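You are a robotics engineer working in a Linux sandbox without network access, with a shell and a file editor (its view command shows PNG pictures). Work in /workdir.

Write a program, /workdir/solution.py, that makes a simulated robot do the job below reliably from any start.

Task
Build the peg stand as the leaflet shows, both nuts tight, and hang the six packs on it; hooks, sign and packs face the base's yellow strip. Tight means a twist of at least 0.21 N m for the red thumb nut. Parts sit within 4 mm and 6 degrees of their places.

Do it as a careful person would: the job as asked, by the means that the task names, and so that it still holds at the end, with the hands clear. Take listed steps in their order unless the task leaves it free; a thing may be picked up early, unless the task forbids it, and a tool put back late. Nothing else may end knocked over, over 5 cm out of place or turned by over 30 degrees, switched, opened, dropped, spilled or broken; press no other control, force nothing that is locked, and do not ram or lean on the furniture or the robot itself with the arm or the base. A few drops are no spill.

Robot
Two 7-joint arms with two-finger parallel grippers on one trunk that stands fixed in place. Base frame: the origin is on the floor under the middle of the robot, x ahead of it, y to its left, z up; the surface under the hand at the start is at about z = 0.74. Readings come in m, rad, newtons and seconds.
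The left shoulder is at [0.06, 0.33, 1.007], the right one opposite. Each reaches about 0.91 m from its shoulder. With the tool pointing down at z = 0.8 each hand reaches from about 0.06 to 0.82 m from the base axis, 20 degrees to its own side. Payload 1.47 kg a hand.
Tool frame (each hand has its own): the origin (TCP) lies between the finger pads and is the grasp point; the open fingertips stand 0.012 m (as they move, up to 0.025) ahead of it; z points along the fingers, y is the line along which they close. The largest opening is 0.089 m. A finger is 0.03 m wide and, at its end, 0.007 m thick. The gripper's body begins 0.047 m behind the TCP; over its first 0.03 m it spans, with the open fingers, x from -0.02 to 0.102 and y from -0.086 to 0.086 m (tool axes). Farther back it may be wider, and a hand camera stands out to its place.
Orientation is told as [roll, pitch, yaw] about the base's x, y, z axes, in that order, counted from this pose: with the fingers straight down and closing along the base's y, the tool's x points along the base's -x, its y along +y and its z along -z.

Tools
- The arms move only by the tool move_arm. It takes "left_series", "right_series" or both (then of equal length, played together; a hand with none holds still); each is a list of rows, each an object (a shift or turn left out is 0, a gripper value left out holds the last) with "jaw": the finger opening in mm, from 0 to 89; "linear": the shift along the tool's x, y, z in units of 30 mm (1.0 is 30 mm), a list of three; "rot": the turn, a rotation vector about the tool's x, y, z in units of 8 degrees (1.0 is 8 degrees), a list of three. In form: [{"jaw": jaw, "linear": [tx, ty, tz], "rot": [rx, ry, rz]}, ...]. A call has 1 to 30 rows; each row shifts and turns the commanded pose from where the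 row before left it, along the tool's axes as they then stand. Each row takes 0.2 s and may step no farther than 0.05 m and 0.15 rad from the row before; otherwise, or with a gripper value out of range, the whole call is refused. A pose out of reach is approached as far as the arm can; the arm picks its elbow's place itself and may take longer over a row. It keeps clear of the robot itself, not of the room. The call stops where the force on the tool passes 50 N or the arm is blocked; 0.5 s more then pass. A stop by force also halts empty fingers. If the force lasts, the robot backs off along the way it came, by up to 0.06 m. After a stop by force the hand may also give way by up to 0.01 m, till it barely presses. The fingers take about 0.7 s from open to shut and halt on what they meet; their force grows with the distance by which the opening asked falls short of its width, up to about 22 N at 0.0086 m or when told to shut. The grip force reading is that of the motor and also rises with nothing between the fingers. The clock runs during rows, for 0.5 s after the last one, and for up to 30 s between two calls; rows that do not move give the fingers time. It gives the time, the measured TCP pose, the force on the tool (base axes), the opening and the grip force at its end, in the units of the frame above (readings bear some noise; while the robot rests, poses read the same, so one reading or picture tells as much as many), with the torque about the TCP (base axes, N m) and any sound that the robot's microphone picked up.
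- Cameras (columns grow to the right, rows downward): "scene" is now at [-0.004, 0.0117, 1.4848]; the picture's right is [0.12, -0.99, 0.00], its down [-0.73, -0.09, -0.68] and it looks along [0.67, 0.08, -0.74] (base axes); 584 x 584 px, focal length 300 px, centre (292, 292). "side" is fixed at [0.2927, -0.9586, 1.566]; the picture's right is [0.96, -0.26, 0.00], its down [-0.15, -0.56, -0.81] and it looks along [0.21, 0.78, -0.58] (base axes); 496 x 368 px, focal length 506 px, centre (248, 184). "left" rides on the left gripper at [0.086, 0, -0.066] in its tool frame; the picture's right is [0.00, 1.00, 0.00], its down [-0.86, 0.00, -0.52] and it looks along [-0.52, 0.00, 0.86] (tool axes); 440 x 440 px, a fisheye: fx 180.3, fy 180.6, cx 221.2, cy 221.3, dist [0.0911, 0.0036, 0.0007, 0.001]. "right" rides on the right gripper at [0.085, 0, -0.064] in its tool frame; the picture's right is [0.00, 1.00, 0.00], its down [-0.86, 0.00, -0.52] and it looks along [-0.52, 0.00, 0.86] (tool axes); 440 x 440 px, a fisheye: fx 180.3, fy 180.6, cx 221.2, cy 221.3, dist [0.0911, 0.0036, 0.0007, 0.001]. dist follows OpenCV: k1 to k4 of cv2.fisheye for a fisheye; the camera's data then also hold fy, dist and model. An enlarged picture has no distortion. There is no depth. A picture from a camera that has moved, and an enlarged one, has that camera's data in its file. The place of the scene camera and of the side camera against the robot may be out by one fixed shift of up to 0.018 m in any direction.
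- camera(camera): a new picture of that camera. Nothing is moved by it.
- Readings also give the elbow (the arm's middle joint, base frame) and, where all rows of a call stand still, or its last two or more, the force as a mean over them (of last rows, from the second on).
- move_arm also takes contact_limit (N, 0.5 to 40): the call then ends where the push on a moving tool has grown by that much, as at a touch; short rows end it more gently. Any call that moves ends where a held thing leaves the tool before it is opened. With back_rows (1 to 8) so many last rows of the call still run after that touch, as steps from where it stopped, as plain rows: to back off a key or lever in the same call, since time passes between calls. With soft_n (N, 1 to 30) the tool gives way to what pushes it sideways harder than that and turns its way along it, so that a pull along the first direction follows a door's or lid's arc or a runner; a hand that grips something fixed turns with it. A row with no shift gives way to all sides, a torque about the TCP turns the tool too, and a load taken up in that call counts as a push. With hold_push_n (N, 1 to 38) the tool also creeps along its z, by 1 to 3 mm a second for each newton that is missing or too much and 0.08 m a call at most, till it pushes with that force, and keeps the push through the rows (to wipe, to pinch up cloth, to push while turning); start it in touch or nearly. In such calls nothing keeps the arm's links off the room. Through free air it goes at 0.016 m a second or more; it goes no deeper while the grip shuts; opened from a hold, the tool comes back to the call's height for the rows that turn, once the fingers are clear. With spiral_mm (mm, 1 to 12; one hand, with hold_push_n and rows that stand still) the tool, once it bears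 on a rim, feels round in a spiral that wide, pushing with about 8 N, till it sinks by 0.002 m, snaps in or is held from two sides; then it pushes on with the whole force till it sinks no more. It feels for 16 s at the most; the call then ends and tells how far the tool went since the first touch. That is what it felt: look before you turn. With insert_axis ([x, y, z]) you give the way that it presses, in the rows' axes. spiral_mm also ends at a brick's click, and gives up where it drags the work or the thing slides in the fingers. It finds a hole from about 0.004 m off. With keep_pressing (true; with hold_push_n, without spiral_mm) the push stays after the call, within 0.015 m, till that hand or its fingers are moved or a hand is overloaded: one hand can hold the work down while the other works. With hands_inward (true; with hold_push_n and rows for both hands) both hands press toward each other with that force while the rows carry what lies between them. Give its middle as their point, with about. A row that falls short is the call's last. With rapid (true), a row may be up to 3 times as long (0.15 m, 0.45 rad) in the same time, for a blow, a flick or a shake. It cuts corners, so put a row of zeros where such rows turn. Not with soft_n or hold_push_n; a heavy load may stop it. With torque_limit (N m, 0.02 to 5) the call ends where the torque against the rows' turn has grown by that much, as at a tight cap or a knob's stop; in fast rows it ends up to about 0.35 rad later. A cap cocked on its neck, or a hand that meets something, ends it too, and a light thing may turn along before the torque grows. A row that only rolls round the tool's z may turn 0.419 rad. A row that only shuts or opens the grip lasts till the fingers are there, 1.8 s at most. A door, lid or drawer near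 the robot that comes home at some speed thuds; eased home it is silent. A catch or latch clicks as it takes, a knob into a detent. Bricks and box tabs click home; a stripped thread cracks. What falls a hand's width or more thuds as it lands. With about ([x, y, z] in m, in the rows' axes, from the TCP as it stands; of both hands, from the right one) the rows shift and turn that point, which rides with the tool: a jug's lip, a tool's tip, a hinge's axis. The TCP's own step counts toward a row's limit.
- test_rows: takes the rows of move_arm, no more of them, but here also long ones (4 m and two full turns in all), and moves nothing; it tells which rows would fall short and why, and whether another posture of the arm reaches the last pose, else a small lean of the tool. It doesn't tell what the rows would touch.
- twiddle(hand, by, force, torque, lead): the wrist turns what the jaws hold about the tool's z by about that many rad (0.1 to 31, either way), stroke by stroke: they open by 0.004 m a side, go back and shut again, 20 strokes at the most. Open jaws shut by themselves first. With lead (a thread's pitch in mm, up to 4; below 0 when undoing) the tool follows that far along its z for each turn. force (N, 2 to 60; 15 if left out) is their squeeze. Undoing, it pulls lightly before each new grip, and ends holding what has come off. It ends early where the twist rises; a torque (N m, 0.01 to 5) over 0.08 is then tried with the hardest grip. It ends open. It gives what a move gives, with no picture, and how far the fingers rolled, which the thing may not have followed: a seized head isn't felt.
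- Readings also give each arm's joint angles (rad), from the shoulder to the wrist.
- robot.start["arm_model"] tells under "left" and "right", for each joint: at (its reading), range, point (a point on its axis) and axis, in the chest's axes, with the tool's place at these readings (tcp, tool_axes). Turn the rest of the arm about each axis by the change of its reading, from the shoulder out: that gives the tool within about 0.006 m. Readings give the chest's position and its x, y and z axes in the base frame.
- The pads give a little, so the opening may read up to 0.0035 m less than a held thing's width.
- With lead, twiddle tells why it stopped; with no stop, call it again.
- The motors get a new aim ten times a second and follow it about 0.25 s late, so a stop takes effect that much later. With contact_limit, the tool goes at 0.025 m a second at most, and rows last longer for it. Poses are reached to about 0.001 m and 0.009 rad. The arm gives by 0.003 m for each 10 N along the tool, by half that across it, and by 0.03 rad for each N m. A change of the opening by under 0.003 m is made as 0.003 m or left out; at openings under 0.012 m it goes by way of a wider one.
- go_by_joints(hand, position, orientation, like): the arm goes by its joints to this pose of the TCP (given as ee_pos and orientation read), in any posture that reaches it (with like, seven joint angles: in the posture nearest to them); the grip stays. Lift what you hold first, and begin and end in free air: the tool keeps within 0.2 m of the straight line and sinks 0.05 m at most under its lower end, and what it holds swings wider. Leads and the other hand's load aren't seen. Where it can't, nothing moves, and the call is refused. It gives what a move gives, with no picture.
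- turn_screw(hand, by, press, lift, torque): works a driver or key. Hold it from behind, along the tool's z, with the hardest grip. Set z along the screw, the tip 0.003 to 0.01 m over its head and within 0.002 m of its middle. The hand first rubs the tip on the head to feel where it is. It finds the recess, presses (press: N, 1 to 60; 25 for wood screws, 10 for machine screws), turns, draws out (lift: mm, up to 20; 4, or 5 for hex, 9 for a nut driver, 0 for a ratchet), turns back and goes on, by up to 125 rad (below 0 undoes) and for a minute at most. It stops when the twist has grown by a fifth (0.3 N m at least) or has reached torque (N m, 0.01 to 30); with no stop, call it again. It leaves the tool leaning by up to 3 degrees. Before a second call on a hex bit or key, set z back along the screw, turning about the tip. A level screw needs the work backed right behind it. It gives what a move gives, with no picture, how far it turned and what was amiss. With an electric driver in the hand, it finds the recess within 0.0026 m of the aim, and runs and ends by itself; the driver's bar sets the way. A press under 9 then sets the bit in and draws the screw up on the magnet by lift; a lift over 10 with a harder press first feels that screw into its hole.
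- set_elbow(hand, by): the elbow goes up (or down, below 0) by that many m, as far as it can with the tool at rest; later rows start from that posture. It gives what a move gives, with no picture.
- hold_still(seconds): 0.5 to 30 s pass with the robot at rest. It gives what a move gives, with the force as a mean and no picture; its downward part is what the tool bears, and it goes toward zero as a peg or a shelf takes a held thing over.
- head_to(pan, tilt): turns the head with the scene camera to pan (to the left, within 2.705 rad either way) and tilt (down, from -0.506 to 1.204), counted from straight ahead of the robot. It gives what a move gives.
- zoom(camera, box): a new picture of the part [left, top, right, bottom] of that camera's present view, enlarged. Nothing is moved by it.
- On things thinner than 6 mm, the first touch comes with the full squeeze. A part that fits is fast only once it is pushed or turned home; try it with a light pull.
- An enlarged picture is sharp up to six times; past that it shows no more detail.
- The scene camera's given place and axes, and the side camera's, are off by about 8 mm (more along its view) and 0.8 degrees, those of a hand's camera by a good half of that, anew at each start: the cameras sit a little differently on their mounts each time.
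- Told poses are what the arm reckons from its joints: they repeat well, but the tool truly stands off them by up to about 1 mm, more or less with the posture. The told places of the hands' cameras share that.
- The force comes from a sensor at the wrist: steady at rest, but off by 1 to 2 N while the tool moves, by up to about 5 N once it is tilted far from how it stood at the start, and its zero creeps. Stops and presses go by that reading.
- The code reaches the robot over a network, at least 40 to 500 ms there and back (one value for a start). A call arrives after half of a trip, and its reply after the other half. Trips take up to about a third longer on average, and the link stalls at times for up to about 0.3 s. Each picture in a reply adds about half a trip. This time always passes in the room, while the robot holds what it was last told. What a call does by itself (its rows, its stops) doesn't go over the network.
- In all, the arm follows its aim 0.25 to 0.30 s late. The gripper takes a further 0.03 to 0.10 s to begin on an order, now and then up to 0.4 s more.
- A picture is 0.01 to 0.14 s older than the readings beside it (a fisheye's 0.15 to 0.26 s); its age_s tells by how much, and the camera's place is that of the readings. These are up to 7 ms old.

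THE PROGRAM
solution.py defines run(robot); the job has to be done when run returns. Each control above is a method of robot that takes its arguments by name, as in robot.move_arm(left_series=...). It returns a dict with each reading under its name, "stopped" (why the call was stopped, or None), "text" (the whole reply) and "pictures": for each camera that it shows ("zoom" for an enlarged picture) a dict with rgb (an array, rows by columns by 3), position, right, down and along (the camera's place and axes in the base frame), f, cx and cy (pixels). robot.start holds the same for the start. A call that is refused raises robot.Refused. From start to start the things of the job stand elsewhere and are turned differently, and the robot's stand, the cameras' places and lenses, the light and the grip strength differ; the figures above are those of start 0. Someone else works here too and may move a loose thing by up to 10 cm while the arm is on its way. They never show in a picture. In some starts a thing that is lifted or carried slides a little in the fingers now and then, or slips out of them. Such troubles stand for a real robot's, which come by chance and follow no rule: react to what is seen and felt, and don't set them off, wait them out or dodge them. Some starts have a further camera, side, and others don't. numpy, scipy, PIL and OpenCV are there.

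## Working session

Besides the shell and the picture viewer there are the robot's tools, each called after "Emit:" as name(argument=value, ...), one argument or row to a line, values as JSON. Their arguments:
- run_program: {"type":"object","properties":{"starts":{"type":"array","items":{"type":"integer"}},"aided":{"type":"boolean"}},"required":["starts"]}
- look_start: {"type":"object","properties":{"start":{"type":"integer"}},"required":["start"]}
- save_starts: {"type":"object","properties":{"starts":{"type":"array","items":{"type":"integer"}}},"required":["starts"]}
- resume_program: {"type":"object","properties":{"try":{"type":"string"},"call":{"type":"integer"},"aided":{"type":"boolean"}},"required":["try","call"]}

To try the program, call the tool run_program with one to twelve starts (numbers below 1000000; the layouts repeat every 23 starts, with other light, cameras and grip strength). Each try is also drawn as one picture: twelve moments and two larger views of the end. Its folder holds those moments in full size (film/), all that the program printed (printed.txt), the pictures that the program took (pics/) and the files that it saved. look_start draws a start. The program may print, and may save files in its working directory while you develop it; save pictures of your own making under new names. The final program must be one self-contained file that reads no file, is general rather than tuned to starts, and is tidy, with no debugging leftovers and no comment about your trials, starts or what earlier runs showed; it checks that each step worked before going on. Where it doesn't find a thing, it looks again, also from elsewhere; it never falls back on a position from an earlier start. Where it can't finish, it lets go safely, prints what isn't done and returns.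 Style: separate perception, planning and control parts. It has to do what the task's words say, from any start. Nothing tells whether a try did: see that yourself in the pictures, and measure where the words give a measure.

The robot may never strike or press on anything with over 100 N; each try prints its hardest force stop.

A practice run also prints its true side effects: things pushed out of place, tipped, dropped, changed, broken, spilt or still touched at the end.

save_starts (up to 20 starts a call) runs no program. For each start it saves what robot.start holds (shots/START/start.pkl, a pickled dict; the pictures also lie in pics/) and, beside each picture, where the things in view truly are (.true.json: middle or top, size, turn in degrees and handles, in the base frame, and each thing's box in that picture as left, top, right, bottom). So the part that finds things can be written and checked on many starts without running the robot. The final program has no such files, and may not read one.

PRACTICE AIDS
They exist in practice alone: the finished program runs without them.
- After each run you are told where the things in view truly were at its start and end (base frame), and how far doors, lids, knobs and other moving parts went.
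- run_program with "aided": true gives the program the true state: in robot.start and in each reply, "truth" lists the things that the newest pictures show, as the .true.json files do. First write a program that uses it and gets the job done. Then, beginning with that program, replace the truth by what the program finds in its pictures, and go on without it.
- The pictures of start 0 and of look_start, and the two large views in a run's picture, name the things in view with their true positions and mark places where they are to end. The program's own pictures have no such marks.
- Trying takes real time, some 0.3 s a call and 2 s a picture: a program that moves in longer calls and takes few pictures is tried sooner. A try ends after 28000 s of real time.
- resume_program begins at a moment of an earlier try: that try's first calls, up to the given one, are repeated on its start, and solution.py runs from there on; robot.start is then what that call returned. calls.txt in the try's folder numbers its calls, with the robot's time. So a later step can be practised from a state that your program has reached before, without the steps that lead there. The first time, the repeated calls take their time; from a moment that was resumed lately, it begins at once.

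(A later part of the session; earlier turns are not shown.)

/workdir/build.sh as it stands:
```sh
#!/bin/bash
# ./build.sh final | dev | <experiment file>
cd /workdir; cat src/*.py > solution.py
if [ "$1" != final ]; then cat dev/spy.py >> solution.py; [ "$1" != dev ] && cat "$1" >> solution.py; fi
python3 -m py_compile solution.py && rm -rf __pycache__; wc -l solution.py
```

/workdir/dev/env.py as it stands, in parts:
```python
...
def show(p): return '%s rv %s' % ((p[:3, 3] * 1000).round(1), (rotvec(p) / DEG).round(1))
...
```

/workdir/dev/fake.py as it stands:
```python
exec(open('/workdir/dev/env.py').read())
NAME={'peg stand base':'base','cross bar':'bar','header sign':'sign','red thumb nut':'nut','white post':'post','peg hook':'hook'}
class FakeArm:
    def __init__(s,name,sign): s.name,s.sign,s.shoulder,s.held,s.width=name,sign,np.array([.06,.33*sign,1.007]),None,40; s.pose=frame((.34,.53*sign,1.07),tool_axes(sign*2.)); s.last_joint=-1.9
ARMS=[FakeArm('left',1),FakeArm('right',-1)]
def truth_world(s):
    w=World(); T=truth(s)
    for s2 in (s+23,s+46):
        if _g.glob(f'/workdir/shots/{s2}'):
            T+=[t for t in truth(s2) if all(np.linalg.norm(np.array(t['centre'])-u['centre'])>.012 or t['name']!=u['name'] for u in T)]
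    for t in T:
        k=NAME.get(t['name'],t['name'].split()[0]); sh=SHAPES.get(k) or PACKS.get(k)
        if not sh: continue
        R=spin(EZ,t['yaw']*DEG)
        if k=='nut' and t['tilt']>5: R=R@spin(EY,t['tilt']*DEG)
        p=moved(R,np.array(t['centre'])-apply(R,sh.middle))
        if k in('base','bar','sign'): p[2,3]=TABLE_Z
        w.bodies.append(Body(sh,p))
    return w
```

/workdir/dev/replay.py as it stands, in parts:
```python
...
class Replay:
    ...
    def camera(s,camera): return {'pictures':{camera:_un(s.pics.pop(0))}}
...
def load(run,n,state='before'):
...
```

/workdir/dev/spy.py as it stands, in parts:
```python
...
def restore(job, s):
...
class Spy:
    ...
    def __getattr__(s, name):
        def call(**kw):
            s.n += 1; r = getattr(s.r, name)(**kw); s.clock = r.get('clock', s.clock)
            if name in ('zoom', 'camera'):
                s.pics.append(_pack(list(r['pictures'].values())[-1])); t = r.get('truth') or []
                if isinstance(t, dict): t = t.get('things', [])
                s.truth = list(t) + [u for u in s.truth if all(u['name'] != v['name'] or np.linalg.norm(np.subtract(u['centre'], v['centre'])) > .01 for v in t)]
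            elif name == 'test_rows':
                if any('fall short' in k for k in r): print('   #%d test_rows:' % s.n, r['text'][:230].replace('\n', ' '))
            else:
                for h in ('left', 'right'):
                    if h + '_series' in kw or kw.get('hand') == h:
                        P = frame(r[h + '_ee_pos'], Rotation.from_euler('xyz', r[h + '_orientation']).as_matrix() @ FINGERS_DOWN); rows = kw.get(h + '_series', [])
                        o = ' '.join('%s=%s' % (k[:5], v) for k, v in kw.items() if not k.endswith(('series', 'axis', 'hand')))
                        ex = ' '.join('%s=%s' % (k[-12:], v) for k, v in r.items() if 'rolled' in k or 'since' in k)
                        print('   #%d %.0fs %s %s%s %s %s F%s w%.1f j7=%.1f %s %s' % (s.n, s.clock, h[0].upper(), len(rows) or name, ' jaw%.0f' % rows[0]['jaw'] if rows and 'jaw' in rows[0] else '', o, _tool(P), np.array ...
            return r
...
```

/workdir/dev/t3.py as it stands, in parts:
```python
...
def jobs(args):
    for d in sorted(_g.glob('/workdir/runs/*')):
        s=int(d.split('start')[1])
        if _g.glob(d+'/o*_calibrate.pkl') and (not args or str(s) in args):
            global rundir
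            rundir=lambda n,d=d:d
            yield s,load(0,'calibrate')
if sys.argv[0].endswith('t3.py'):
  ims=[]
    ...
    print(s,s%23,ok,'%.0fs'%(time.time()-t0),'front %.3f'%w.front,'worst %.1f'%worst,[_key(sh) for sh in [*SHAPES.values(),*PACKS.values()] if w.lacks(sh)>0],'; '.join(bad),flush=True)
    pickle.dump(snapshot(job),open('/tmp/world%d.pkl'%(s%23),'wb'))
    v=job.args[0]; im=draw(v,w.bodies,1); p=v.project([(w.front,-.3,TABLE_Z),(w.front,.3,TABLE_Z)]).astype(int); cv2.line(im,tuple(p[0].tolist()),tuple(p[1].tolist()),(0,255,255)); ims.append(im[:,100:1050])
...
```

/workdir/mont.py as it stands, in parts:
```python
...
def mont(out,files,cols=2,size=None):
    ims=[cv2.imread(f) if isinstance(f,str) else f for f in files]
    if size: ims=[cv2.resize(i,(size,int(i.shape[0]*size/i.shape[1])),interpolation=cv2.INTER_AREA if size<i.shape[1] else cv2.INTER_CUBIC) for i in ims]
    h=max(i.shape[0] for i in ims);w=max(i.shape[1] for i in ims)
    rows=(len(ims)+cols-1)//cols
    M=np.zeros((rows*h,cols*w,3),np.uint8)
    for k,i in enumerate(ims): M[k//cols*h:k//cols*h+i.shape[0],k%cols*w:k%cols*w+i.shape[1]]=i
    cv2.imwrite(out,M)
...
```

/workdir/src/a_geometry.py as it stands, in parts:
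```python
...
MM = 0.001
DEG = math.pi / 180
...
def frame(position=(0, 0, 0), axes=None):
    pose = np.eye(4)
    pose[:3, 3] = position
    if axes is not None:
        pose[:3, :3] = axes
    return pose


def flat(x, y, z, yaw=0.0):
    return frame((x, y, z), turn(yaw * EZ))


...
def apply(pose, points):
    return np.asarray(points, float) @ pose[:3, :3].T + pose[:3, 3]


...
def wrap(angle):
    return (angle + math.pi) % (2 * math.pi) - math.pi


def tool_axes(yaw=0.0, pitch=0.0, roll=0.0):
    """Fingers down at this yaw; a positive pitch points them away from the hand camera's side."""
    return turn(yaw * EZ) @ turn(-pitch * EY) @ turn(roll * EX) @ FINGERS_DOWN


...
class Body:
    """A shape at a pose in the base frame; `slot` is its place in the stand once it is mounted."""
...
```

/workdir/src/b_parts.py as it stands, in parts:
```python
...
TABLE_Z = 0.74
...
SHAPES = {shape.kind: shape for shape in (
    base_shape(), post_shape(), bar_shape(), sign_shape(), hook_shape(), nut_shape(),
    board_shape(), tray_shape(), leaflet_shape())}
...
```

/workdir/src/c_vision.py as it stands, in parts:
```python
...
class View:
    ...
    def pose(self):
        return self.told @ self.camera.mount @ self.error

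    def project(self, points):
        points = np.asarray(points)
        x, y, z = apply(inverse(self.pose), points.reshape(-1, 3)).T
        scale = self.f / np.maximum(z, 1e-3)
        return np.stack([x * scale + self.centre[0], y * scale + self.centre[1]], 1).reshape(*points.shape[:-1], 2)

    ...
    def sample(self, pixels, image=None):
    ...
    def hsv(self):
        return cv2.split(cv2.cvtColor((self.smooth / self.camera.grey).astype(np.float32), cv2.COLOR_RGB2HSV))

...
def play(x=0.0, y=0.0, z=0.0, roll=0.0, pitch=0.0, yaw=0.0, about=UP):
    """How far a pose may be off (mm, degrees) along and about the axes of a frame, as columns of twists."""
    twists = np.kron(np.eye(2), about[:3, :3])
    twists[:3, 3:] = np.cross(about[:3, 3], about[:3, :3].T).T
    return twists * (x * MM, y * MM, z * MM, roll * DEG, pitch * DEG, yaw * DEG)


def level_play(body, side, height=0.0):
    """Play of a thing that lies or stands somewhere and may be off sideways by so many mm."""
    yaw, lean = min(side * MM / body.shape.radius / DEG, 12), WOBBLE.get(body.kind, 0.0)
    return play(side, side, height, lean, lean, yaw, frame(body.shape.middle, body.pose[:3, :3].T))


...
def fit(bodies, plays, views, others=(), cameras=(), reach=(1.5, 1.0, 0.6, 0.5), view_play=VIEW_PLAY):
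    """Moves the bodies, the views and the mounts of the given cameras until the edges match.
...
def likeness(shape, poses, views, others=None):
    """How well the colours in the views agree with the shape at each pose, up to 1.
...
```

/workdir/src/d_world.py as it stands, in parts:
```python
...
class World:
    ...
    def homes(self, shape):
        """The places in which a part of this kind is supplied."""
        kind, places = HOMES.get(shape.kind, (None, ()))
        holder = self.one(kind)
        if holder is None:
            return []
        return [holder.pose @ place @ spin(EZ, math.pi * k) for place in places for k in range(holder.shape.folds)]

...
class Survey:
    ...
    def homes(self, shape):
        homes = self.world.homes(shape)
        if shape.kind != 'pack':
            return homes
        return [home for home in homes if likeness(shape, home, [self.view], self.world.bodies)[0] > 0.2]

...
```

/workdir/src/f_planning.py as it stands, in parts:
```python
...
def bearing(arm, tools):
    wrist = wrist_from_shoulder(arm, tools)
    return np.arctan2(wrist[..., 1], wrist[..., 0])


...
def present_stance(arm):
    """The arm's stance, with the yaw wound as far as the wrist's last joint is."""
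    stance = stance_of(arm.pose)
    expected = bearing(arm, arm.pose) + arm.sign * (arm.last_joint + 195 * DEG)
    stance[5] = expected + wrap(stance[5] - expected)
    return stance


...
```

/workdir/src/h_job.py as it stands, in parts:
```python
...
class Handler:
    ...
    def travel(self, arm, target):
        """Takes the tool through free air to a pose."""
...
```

View /tmp/a.png

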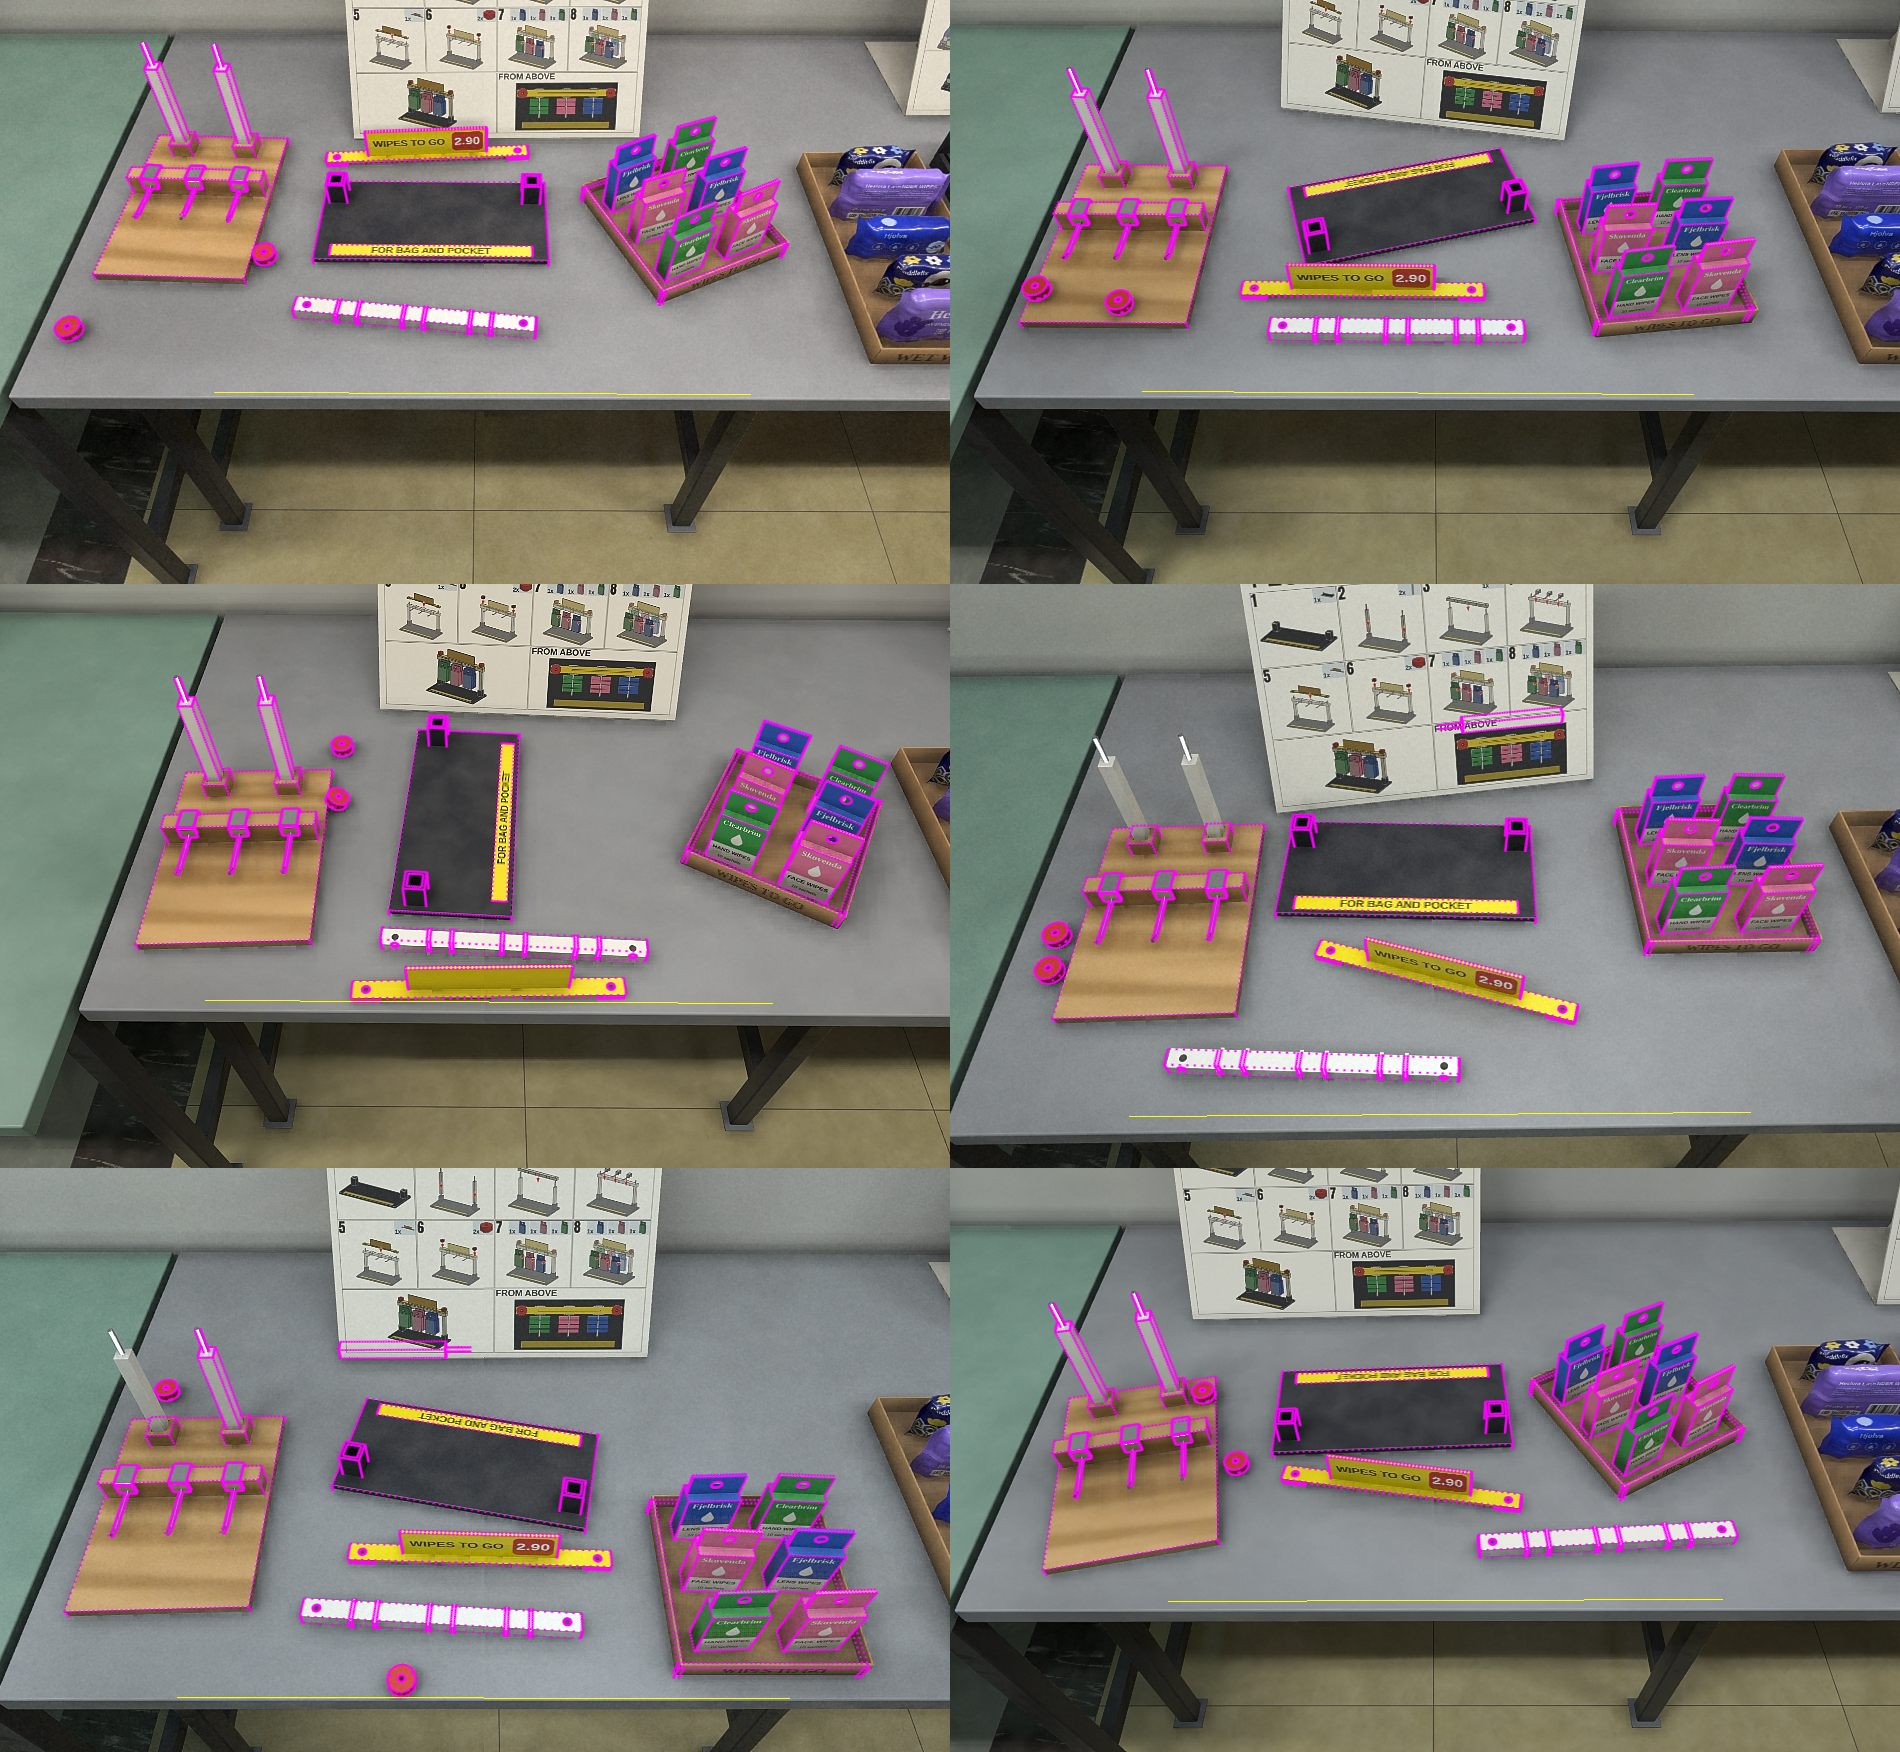

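```bash
cd /workdir && ls runs && cat runs/017_start233/log.txt | cut -c1-260 | head -40; python3 -c "
import pickle,numpy as np
s=pickle.load(open('runs/017_start233/start.pkl','rb'))
print(s['arm_model'])"
```

```text
003_start0
004_start0
005_start0
006_start0
007_start16
008_start16
009_start16
010_start16
011_start16
012_start16
013_start16
014_start16
015_start16
016_start0
017_start231
017_start232
017_start233
017_start234
017_start235
017_start236
017_start237
017_start238
017_start239
017_start240
017_start241
017_start242
   #3 4s R 10  [ 339.7 -529.8 1069.4] y-76 t0 F[-0.1  0.2  0. ] w88.8 j7=-1.7  
   #5 7s L 10  [ 340.1  530.6 1069.8] y76 t0 F[ 0.  -0.1  0.2] w88.8 j7=-2.1  
 o0005 first_survey 6.6s  lack ['nut', 'leaflet', 'pink'] 
   #10 19s L 19  [602.1 -41.3 939.5] y15 t0 F[-0.8 -0.5  0.5] w88.8 j7=-2.3  
   #13 23s L 12  [628.2 -22.4 940.1] y110 t0 F[-0.2  0.2  0.3] w88.8 j7=-0.8  
   #16 27s L 17  [672.8  63.  939.5] y-110 t0 F[ 0.  -0.4  0.4] w88.8 j7=1.4  
   #19 32s L 17  [ 339.1  530.4 1069. ] y-51 t0 F[-0.7 -0.2  0.1] w88.8 j7=2.2  
   #21 36s R 18  [604.6  -2.5 937.4] y-15 t0 F[-0.2 -0.7  0.4] w88.8 j7=-2.0  
   #23 test_rows: right hand would fall short: row 17, 19, 21, 23 (row 17: joint 1 at its end (1 is at the shoulder); short by 0.002 m and 0.07 rad; another posture of the arm reaches the last pose)
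   #24 test_rows: right hand would fall short: row 19, 21, 23 (row 19: joint 1 at its end (1 is at the shoulder); short by 0.002 m and 0.07 rad; another posture of the arm reaches the last pose)
   #25 test_rows: right hand would fall short: row 14, 16, 18, 20, 22, 24, 26 (row 14: joint 1 at its end (1 is at the shoulder); short by 0.002 m and 0.07 rad; another posture of the arm reaches the last pose)
   #26 test_rows: right hand would fall short: row 24, 25, 26 (row 24: joint 1 at its end (1 is at the shoulder); short by 0.004 m and 0.052 rad; another posture of the arm reaches the last pose)
   #27 test_rows: right hand would fall short: row 8, 12, 14, 16, 18, 19, 21, 23, 25 (row 8: joint 1 at its end (1 is at the shoulder); short by 0.002 m and 0.052 rad; another posture of the arm reaches the last pose)
   #28 test_rows: right hand would fall short: row 29 (row 29: joint 1 at its end (1 is at the shoulder); short by 0.009 m and 0.052 rad; another posture of the arm reaches the last pose)
   #29 test_rows: right hand would fall short: row 20, 21, 22, 23, 24, 25 (row 20: joint 1 at its end (1 is at the shoulder); short by 0.003 m and 0.035 rad; another posture of the arm reaches the last pose)
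   #30 test_rows: right hand would fall short: row 26, 27 (row 26: joint 1 at its end (1 is at the shoulder); short by 0.005 m and 0.0 rad; another posture of the arm reaches the last pose)
   #31 test_rows: right hand would fall short: row 26, 27 (row 26: joint 1 at its end (1 is at the shoulder); short by 0.011 m and 0.052 rad; another posture of the arm reaches the last pose)
   #32 test_rows: right hand would fall short: row 25, 26, 27 (row 25: joint 1 at its end (1 is at the shoulder); short by 0.003 m and 0.017 rad; another posture of the arm reaches the last pose)
   #33 test_rows: right hand would fall short: row 29 (row 29: joint 1 at its end (1 is at the shoulder); short by 0.016 m and 0.07 rad; another posture of the arm reaches the last pose)
   #34 test_rows: right hand would fall short: row 29 (row 29: joint 1 at its end (1 is at the shoulder); short by 0.01 m and 0.035 rad; another posture of the arm reaches the last pose)
Traceback (most recent call last):
  File "solution.py", line 2034, in run
    try: experiment(spy, job) if 'experiment' in globals() else _run(spy)
         ~~~~~~~~~~^^^^^^^^^^
  File "solution.py", line 2040, in experiment
    job.prepare()
    ~~~~~~~~~~~^^
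  File "solution.py", line 1895, in prepare
    self.handler.travel(arm, vantage(arm, base.position, arm.sign * yaw, 0.2, self.world.bodies))
    ~~~~~~~~~~~~~~~~~~~^^^^^^^^^^^^^^^^^^^^^^^^^^^^^^^^^^^^^^^^^^^^^^^^^^^^^^^^^^^^^^^^^^^^^^^^^^
  File "solution.py", line 1707, in travel
    raise Mishap(f'there is no way for the {arm.name} hand')
<run_path>.Mishap: there is no way for the right hand

END #34 36s cpu 8s real 62s
{'left': {'at': [0.71314, -0.13875, -0.2042, 1.99631, -0.03159, 1.28404, -2.62794], 'range': [[-3.05433, 3.05433], [-2.02458, 2.05949], [-3.05433, 3.05433], [-0.05236, 3.15905], [-3.05433, 3.05433], [-1.65806, 3.10669], [-3.05433, 3.05433]], 'point': [[0.06, 0.33, 0.0], [0.06, 0.33, 0.0], [0.0293, 0.3565, 0.2902], [0.0748, 0.3313, 0.2973], [0.3801, 0.1594, 0.2738], [0.3801, 0.1594, 0.2738], [0.446, 0.1219, 0.1765]], 'axis': [[0.0, 0.0, -1.0], [0.6543, 0.7563, 0.0], [0.1046, -0.0905, -0.9904], [0.4887, 0.872, -0.0281], [-0.8321, 0.4756, 0.2855], [0.4968, 0.8679, 0.0022], [0.0014, -0.0033, 1.0]], 'slides': [False, False, False, False, False, False, False], 'tcp': [0.4457, 0.1224, 0.0268], 'tool_axes': [[-1.0, 0.0062, 0.0014], [0.0062, 1.0, 0.0033], [-0.0014, 0.0033, -1.0]]}, 'right': {'at': [1.61984, -0.82816, -1.05296, 2.0635, -0.69656, 1.57237, -2.39529], 'range': [[-3.05433, 3.05433], [-2.02458, 2.05949], [-3.05433, 3.05433], [-0.05236, 3.15905], [-3.05433, 3.05433], [-1.65806, 3.10669], [-3.05433, 3.05433]], 'point': [[0.06, -0.33, 0.0], [0.06, -0.33, 0.0], [0.0706, -0.5456, 0.1981], [0.1153, -0.5258, 0.2173], [0.4, -0.3293, 0.2773], [0.4, -0.3293, 0.2773], [0.4559, -0.2777, 0.1803]], 'axis': [[0.0, 0.0, 1.0], [-0.9988, -0.049, 0.0], [0.0361, -0.7358, 0.6762], [-0.5232, 0.5626, 0.6401], [0.7331, 0.6801, 0.0014], [-0.6801, 0.7331, -0.0019], [0.0012, -0.0015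, -1.0]], 'slides': [False, False, False, False, False, False, False], 'tcp': [0.4561, -0.278, 0.0305], 'tool_axes': [[-1.0, -0.0017, -0.0012], [-0.0017, 1.0, -0.0015], [0.0012, -0.0015, -1.0]]}}
```

```bash
cd /workdir && sed -i "s/F%s w%.1f j7=%.1f %s %s'/F%s w%.1f J%s %s %s'/; s/r\[h + '_joint angles'\]\[6\], (r/np.array(r[h + '_joint angles']), (r/" dev/spy.py && cat > dev/x_post.py <<'EOF'
def experiment(spy, job):
    rig, h = job.rig, job.handler
    def park(arm, reset):
        b = arm.sign * 30 * DEG
        p = arm.shoulder[:2] + 0.47 * np.array([math.cos(b), math.sin(b)])
        twist = arm.sign * (present_stance(arm)[5] - bearing(arm, arm.pose))
        yaw = b + arm.sign * np.clip(twist, 40 * DEG, 300 * DEG)
        try: h.travel(arm, frame((*p, 1.07), tool_axes(yaw)))
        except Mishap as m: print('MISHAP', m)
        if reset:
            try:
                rig.call('go_by_joints', hand=arm.name, position=[*map(float, p), 1.07], orientation=[0., 0., float(wrap(yaw))], like=[-30 * DEG, 0., 0., 2.0, 0., 1.3, float(np.clip(twist, 40 * DEG, 300 * DEG) - math.pi)])
            except spy.Refused as e: print('REFUSED', e)
    for arm in rig.arms[::-1]:
        park(arm, True)
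        s = arm.sign
        for reset in (False, True):
            for x, y, z, yaw, pitch in ((.6, -.04, .94, 15, 0), (.63, -.02, .94, 110, 0), (.67, .06, .94, 250, 0), (.45, .1, .85, 300, 0), (.35, .3, .85, 90, 0), (.7, .3, .95, 0, 30), (.5, -.05, .95, 180, -30)):
                try: h.travel(arm, frame((x, s * y, z + .05), tool_axes(s * yaw * DEG, pitch * DEG)))
                except Mishap as m: print('MISHAP', m)
                if reset: park(arm, True)
            park(arm, True)
EOF
./build.sh dev/x_post.py
```

```text
2059 solution.py
```

Emit:
run_program(
  starts=[233],
)

```text
start 233: the program ran to its end; ended at 224 s after 133 calls; force stops 0; side effects: none; picture: runs/018_start233/film.png
truly, at the start (base frame, m): peg stand base middle [0.651, 0.001, 0.762], turned -101.0 degrees; white post middle [0.672, 0.382, 0.842], turned -96.0 degrees; white post middle [0.662, 0.293, 0.842], turned -96.0 degrees; cross bar middle [0.395, -0.081, 0.748], turned 89.0 degrees; header sign middle [0.5, 0.059, 0.766], turned -86.0 degrees; peg hook middle [0.564, 0.409, 0.775], turned -96.0 degrees; green hand wipes pack middle [0.494, -0.302, 0.798], turned -66.0 degrees; green hand wipes pack middle [0.648, -0.338, 0.798], turned -71.0 degrees; peg hook middle [0.557, 0.35, 0.775], turned -96.0 degrees; pink face wipes pack middle [0.527, -0.386, 0.798], turned -66.0 degrees; pink face wipes pack middle [0.554, -0.278, 0.798], turned -71.0 degrees; peg hook middle [0.55, 0.29, 0.775], turned -96.0 degrees; blue lens wipes pack middle [0.615, -0.254, 0.798], turned -66.0 degrees; blue lens wipes pack middle [0.588, -0.362, 0.798], turned -71.0 degrees; red thumb nut middle [0.714, 0.393, 0.751], turned -78.0 degrees; red thumb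 nut middle [0.678, 0.228, 0.754], turned 0.0 degrees
truly, at the end (base frame, m): peg stand base middle [0.651, 0.001, 0.762], turned -101.0 degrees; white post middle [0.672, 0.382, 0.842], turned -96.0 degrees; white post middle [0.662, 0.293, 0.842], turned -96.0 degrees; cross bar middle [0.395, -0.081, 0.748], turned 89.0 degrees; header sign middle [0.5, 0.059, 0.766], turned -86.0 degrees; peg hook middle [0.564, 0.409, 0.775], turned -96.0 degrees; green hand wipes pack middle [0.494, -0.302, 0.798], turned -66.0 degrees; green hand wipes pack middle [0.648, -0.338, 0.798], turned -71.0 degrees; peg hook middle [0.557, 0.35, 0.775], turned -96.0 degrees; pink face wipes pack middle [0.527, -0.386, 0.798], turned -66.0 degrees; pink face wipes pack middle [0.554, -0.278, 0.798], turned -71.0 degrees; peg hook middle [0.55, 0.29, 0.775], turned -96.0 degrees; blue lens wipes pack middle [0.615, -0.254, 0.798], turned -66.0 degrees; blue lens wipes pack middle [0.588, -0.362, 0.798], turned -71.0 degrees; red thumb nut middle [0.714, 0.393, 0.751], turned -78.0 degrees; red thumb nut middle [0.678, 0.228, 0.754], turned 0.0 degrees
```

```bash
cd /workdir && sed -e 's/F\[[^]]*\]//; s/posit=.*like=\[[^]]*\]//; s/w88.[0-9]//' runs/018_start233/log.txt | cut -c1-200
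```

```text
   #2 3s R 10  [ 467.4 -564.8 1069.9] y-70 t0   J[ 1.3 -0.7 -1.3  1.7 -0.7  1.6 -1.9]  
   #3 6s R go_by_joints  [ 466.9 -565.2 1070. ] y-70 t0   J[-0.4 -0.  -0.1  1.8 -0.   1.4 -2.4]  
   #5 11s R 18  [599.7  39.7 992.8] y-15 t0   J[ 0.4  0.7  0.4  1.  -0.3  1.5 -2.2]  
   #7 15s R 12  [629.   21.5 988.6] y-110 t0   J[ 0.5  0.8  0.1  0.8 -0.1  1.5 -0.6]  
   #9 20s R 17  [670.9 -60.5 990.9] y110 t0   J[ 0.5  0.8 -0.2  0.8  0.2  1.5  1.6]  
   #11 22s R 8  [ 449.2 -100.3  899.8] y60 t0   J[ 0.9  0.  -0.3  2.2  0.   0.9  2.6]  
   #13 28s R 27  [ 350.  -299.1  900.8] y-90 t0   J[ 1.  -0.8 -0.8  2.7 -0.6  1.1 -0.9]  
   #15 32s R 13  [ 699.9 -301.9  998.9] y-0 t30   J[ 2.1 -0.7 -1.7  1.8 -1.1  0.9 -2.5]  
   #16 test_rows: right hand would fall short: row 29, 30 (row 29: the arm would meet the other arm; short by 0.019 m and 0.0 rad; no clear posture reaches the last pose from here; it does with the to
   #17 test_rows: right hand would fall short: row 30 (row 30: the arm would meet the other arm; short by 0.009 m and 0.0 rad; no clear posture reaches the last pose from here; it does with the tool t
   #18 test_rows: right hand would fall short: row 30 (row 30: the arm would meet the other arm; short by 0.009 m and 0.0 rad; no clear posture reaches the last pose from here; it does with the tool t
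   #19 test_rows: right hand would fall short: row 30 (row 30: the arm would meet the other arm; short by 0.009 m and 0.0 rad; no clear posture reaches the last pose from here; it does with the tool t
   #20 test_rows: right hand would fall short: row 30 (row 30: the arm would meet the other arm; short by 0.009 m and 0.0 rad; no clear posture reaches the last pose from here; it does with the tool t
   #21 test_rows: right hand would fall short: row 30 (row 30: the arm would meet the other arm; short by 0.009 m and 0.0 rad; no clear posture reaches the last pose from here; it does with the tool t
   #22 test_rows: right hand would fall short: row 29, 30 (row 29: the arm would meet the other arm; short by 0.006 m and 0.0 rad; no clear posture reaches the last pose from here; it does with the to
   #23 test_rows: right hand would fall short: row 30 (row 30: the arm would meet the other arm; short by 0.009 m and 0.052 rad; no clear posture reaches the last pose from here; it does with the tool
   #24 test_rows: right hand would fall short: row 29, 30 (row 29: the arm would meet the other arm; short by 0.01 m and 0.017 rad; no clear posture reaches the last pose from here; it does with the t
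   #25 test_rows: right hand would fall short: row 29, 30 (row 29: the arm would meet the other arm; short by 0.005 m and 0.0 rad; no clear posture reaches the last pose from here; it does with the to
   #26 test_rows: right hand would fall short: row 30 (row 30: the arm would meet the other arm; short by 0.025 m and 0.0 rad; no clear posture reaches the last pose from here; it does with the tool t
   #27 test_rows: right hand would fall short: row 29, 30 (row 29: the arm would meet the other arm; short by 0.004 m and 0.0 rad; no clear posture reaches the last pose from here; it does with the to
MISHAP there is no way for the right hand
   #29 38s R 12  [ 465.7 -564.3 1070.3] y-70 t0   J[ 1.2 -0.5 -1.3  1.8 -0.5  1.5 -2. ]  
   #30 41s R go_by_joints  [ 466.5 -565.4 1070.1] y-70 t0   J[-0.4 -0.  -0.1  1.8 -0.   1.4 -2.4]  
   #32 45s R 18  [602.1  40.  991.3] y-15 t0   J[ 0.4  0.8  0.4  0.9 -0.3  1.5 -2.2]  
   #34 50s R 19  [ 468.  -566.  1070.1] y-79 t0   J[-0.4 -0.  -0.1  1.8  0.   1.4 -2.3]  
   #35 51s R go_by_joints  [ 466.7 -564.7 1070.3] y-80 t0   J[-0.4 -0.  -0.1  1.8 -0.   1.4 -2.3]  
   #37 56s R 18  [628.6  20.  989.3] y-110 t0   J[ 0.4  0.8  0.4  0.8 -0.3  1.6 -0.6]  
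   #39 60s R 18  [ 467.5 -565.  1067.5] y-171 t1   J[-0.4 -0.  -0.1  1.8  0.   1.4 -0.7]  
   #40 61s R go_by_joints  [ 467.  -564.7 1070.4] y-171 t0   J[-0.4 -0.  -0.1  1.8  0.   1.4 -0.7]  
   #42 64s R 13  [670.3 -60.6 988.8] y110 t1   J[ 0.3  0.8  0.3  0.8 -0.2  1.5  1.7]  
   #44 68s R 16  [ 467.9 -565.9 1066.7] y56 t0   J[-0.3 -0.  -0.2  1.8  0.   1.4  1.6]  
   #45 70s R go_by_joints  [ 467.1 -564.4 1069.7] y56 t0   J[-0.3 -0.  -0.2  1.8 -0.   1.4  1.6]  
   #47 74s R 14  [ 449.3 -102.6  898.7] y60 t0   J[ 0.1  0.   0.4  2.2 -0.   0.9  2.6]  
   #49 78s R 14  [ 468.  -563.7 1068.1] y30 t0   J[-0.4 -0.  -0.1  1.8  0.   1.4  2.1]  
   #50 80s R go_by_joints  [ 466.5 -565.5 1069.5] y30 t0   J[-0.4 -0.  -0.1  1.8 -0.   1.4  2.1]  
   #52 87s R 30  [ 354.2 -312.2  910. ] y-101 t0   J[ 0.3 -0.6 -0.3  2.7 -0.2  1.  -1.2]  
   #53 88s R 2  [ 348.6 -299.3  901. ] y-90 t0   J[ 0.4 -0.6 -0.3  2.7 -0.2  1.  -1.3]  
   #55 91s R 8  [ 467.5 -565.7 1069.5] y-126 t0   J[ 0.1 -0.  -0.7  1.8 -0.   1.4 -1.5]  
   #56 92s R go_by_joints  [ 467.2 -565.1 1069.2] y-125 t0   J[-0.2 -0.  -0.3  1.8 -0.   1.4 -1.5]  
   #58 98s R 22  [ 701.7 -301.3 1001.3] y-0 t30   J[ 0.   0.2  0.   1.9 -0.1  0.5 -3. ]  
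   #60 101s R 12  [ 465.1 -566.2 1067.8] y-70 t0   J[-0.3 -0.  -0.3  1.8 -0.   1.4 -2.4]  
   #61 102s R go_by_joints  [ 467.3 -565.2 1069.6] y-70 t0   J[-0.3 -0.  -0.3  1.8 -0.   1.4 -2.4]  
   #62 test_rows: right hand would fall short: row 30 (row 30: the arm would meet the other arm; short by 0.008 m and 0.017 rad; no clear posture reaches the last pose from here; it does with the tool
   #63 test_rows: right hand would fall short: row 30 (row 30: the arm would meet the other arm; short by 0.025 m and 0.0 rad; no clear posture reaches the last pose from here; it does with the tool t
   #64 test_rows: right hand would fall short: row 30 (row 30: the arm would meet the other arm; short by 0.023 m and 0.0 rad; no clear posture reaches the last pose from here; it does with the tool t
   #65 test_rows: right hand would fall short: row 30 (row 30: the arm would meet the other arm; short by 0.025 m and 0.0 rad; no clear posture reaches the last pose from here; it does with the tool t
   #66 test_rows: right hand would fall short: row 27, 28, 29, 30 (row 27: the arm would meet the other arm; short by 0.019 m and 0.0 rad; no clear posture reaches the last pose from here; it does wit
   #67 test_rows: right hand would fall short: row 27 (row 27: the arm would meet the other arm; short by 0.009 m and 0.035 rad; no clear posture reaches the last pose from here; it does with the tool
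   #68 test_rows: right hand would fall short: row 27 (row 27: the arm would meet the other arm; short by 0.019 m and 0.087 rad; no clear posture reaches the last pose from here; it does with the tool
   #69 test_rows: right hand would fall short: row 27 (row 27: the arm would meet the other arm; short by 0.011 m and 0.035 rad; no clear posture reaches the last pose from here; it does with the tool
   #70 test_rows: right hand would fall short: row 27 (row 27: the arm would meet the other arm; short by 0.013 m and 0.035 rad; no clear posture reaches the last pose from here; it does with the tool
   #71 test_rows: right hand would fall short: row 27 (row 27: the arm would meet the other arm; short by 0.01 m and 0.035 rad; no clear posture reaches the last pose from here; it does with the tool 
   #72 test_rows: right hand would fall short: row 27 (row 27: the arm would meet the other arm; short by 0.009 m and 0.035 rad; no clear posture reaches the last pose from here; it does with the tool
   #73 test_rows: right hand would fall short: row 27 (row 27: the arm would meet the other arm; short by 0.009 m and 0.035 rad; no clear posture reaches the last pose from here; it does with the tool
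MISHAP there is no way for the right hand
   #74 106s R go_by_joints  [ 467.2 -565.2 1069.5] y-70 t0   J[-0.3 -0.  -0.3  1.8 -0.   1.4 -2.4]  
   #75 107s R go_by_joints  [ 467.2 -565.2 1069.5] y-70 t0   J[-0.3 -0.  -0.3  1.8 -0.   1.4 -2.4]  
   #77 110s L 11  [ 468.2  565.2 1069.8] y70 t0   J[ 0.2 -0.  -0.7  1.8 -0.   1.4 -2.4]  
   #78 112s L go_by_joints  [ 467.1  565.  1069.9] y70 t0   J[-0.2 -0.  -0.3  1.8 -0.   1.4 -2.4]  
   #80 116s L 18  [602.6 -39.7 992.2] y15 t0   J[ 0.5  0.7  0.2  0.9 -0.1  1.5 -2.2]  
   #82 119s L 12  [629.2 -19.6 989. ] y110 t0   J[ 0.6  0.8 -0.   0.8  0.   1.5 -0.7]  
   #84 124s L 17  [670.3  59.7 990.6] y-110 t0   J[ 0.6  0.8 -0.4  0.8  0.3  1.6  1.5]  
   #86 126s L 8  [450.2 100.  899.8] y-60 t0   J[ 1.1  0.  -0.6  2.2  0.   0.9  2.6]  
   #88 133s L 27  [350.7 299.9 899.6] y90 t0   J[ 1.2 -1.  -1.   2.7 -0.8  1.3 -0.8]  
   #90 136s L 13  [701.  301.7 997.9] y0 t30   J[ 2.1 -1.  -1.5  1.8 -1.3  1.1 -2.4]  
   #92 143s L 27  [ 500.3  -50.8 1001.5] y-180 t30   J[ 2.8 -0.4 -1.8  1.9 -1.   1.   1.4]  
   #94 146s L 14  [ 467.8  565.6 1070.4] y-99 t1   J[ 1.3 -0.8 -1.3  1.7 -0.7  1.7  1.5]  
   #95 149s L go_by_joints  [ 466.8  565.3 1069.4] y-100 t0   J[-0.5 -0.  -0.1  1.8  0.   1.4  0.9]  
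   #97 156s L 30  [ 571.4   99.9 1006.2] y72 t0   J[ 0.   0.3  0.5  1.6 -0.1  1.3 -1.4]  
   #98 159s L 9  [602.7 -39.2 988. ] y15 t0   J[ 0.3  0.8  0.6  0.9 -0.4  1.5 -2.1]  
   #100 164s L 19  [ 464.4  563.8 1070.1] y79 t0   J[-0.6 -0.   0.1  1.8  0.   1.4 -2.3]  
   #101 164s L go_by_joints  [ 467.1  564.9 1070.3] y79 t0   J[-0.6 -0.   0.1  1.8  0.   1.4 -2.3]  
   #103 169s L 18  [630.9 -19.4 989.1] y110 t0   J[ 0.4  0.8  0.4  0.8 -0.3  1.6 -0.6]  
   #105 174s L 18  [ 468.7  566.3 1066.5] y171 t1   J[-0.5 -0.  -0.1  1.8  0.   1.4 -0.7]  
   #106 174s L go_by_joints  [ 467.5  564.5 1069.7] y172 t0   J[-0.5 -0.  -0.1  1.8 -0.   1.4 -0.7]  
   #108 178s L 13  [668.7  59.4 991.7] y-110 t0   J[ 0.3  0.8  0.3  0.8 -0.2  1.5  1.7]  
   #110 182s L 16  [ 468.8  565.9 1069.6] y-56 t0   J[-0.3 -0.  -0.2  1.8 -0.   1.4  1.6]  
   #111 183s L go_by_joints  [ 467.1  564.6 1070.4] y-56 t0   J[-0.3 -0.  -0.2  1.8 -0.   1.4  1.6]  
   #113 187s L 14  [450.4 100.  898.9] y-60 t0   J[ 0.1  0.   0.4  2.2 -0.   0.9  2.6]  
   #115 190s L 14  [ 469.3  565.6 1070.3] y-30 t0   J[-0.4 -0.  -0.1  1.8  0.   1.4  2.1]  
   #116 192s L go_by_joints  [ 466.9  565.5 1070.1] y-30 t0   J[-0.4 -0.  -0.1  1.8 -0.   1.4  2.1]  
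   #118 198s L 30  [356.3 311.5 908.3] y101 t0   J[ 0.3 -0.6 -0.3  2.7 -0.2  1.  -1.2]  
   #119 200s L 2  [351.2 299.2 899.7] y90 t0   J[ 0.4 -0.6 -0.3  2.7 -0.2  1.  -1.3]  
   #121 202s L 8  [ 466.5  565.8 1069.1] y127 t0   J[ 0.1 -0.  -0.7  1.8 -0.   1.4 -1.4]  
   #122 204s L go_by_joints  [ 466.6  565.2 1070.2] y127 t0   J[-0.3 -0.  -0.2  1.8 -0.   1.4 -1.4]  
   #124 209s L 22  [699.8 299.  999.1] y-0 t30   J[-0.   0.2  0.1  1.9 -0.1  0.5 -3. ]  
   #126 212s L 12  [ 466.7  565.8 1069.8] y70 t0   J[-0.3 -0.  -0.2  1.8 -0.   1.4 -2.4]  
   #127 213s L go_by_joints  [ 467.   564.7 1069.7] y70 t0   J[-0.3 -0.  -0.2  1.8 -0.   1.4 -2.4]  
   #129 217s L 15  [ 501.1  -49.9 1003.4] y-180 t30   J[-1.1 -0.3  1.9  2.  -0.   0.7  0.8]  
   #131 221s L 14  [ 467.7  565.6 1069.1] y-100 t0   J[-0.8 -0.   0.3  1.8  0.   1.4  0.9]  
   #132 222s L go_by_joints  [ 467.   565.3 1069.9] y-100 t0   J[-0.8 -0.   0.3  1.8  0.   1.4  0.9]  
   #133 224s L go_by_joints  [ 467.1  565.3 1069.8] y-100 t0   J[-0.8 -0.   0.3  1.8  0.   1.4  0.9]  
END #133 224s cpu 4s real 168s
```

```bash
cd /workdir
cat > /tmp/l1.py <<'EOF'
exec(open('/workdir/dev/t3.py').read().replace("sys.argv[0].endswith('t3.py')","False"))
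ims=[]
for s,job in jobs(['234','235']):
    restore(job,pickle.load(open('/tmp/world%d.pkl'%(s%23),'rb')))
    v=job.args[0]; sh=SHAPES['leaflet']
    px={234:[(1277-950+100,812-584),(1593-950+100,779-584)],235:[(339+100,1357-1168),(647+100,1357-1168)]}[s]
    P=[]
    for u in px:
        d=v.pose[:3,:3]@np.r_[(np.array(u)-v.centre)/v.f,1]; P.append(v.pose[:3,3]+d*(TABLE_Z-v.pose[2,3])/d[2])
    print(P,np.linalg.norm(P[0]-P[1]))
    a=P[1]-P[0]; pose=flat(*(P[0]+P[1])/2,math.atan2(a[1],a[0]))@sh.rests[0]
    b=Body(sh,pose); print(fit([b],[level_play(b,5)],[v],reach=(4,3,2,2),view_play=play()),show(b.pose),likeness(sh,b.pose,[v]))
    X,Z=np.meshgrid(np.arange(-230,230,.5),np.arange(160,-20,-.5))
    pts=apply(b.pose,np.stack([X,0*X,Z],-1).reshape(-1,3)*MM); im=v.sample(v.project(pts)).reshape(*X.shape,3)
    ims.append(im.astype(np.uint8)[...,::-1]); 
    val=v.sample(v.project(pts),v.hsv[2]).reshape(X.shape); print(v.camera.grey, np.percentile(val[100:300,60:400],[30,50,70,90]))
    for p in job.world.homes(SHAPES['post']):
        q=apply(p,[(0,0,z*MM) for z in (40,70,100,130)]); print('post',v.sample(v.project(q),v.hsv[2]),v.sample(v.project(q),v.hsv[1]))
mont('/tmp/a.png',ims,1)
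EOF
python3 /tmp/l1.py
```

```text
[array([0.7, 0.2, 0.7]), array([ 0.7, -0.2,  0.7])] 0.42282152199963446
[0.9] [682.4  -0.8 738. ] rv [-24.   19.9 -81.6] [0.9]
[141.  144.4 144.9] [1.2 1.4 1.4 1.4]
post [1.  1.  1.1 1.1] [0.1 0.1 0.1 0.1]
post [1.1 1.1 1.1 1.1] [0.1 0.1 0.1 0.1]
[array([0.7, 0.2, 0.7]), array([ 0.7, -0.2,  0.7])] 0.4250710708477884
[0.9] [717.2 -12.8 737.4] rv [-22.6  21.4 -88.3] [0.9]
[135.6 141.5 144.3] [1.2 1.5 1.5 1.5]
post [1.1 1.1 1.1 1.2] [0.1 0.1 0.1 0.1]
post [1.1 1.2 1.2 1.2] [0.1 0.1 0.1 0.1]
```

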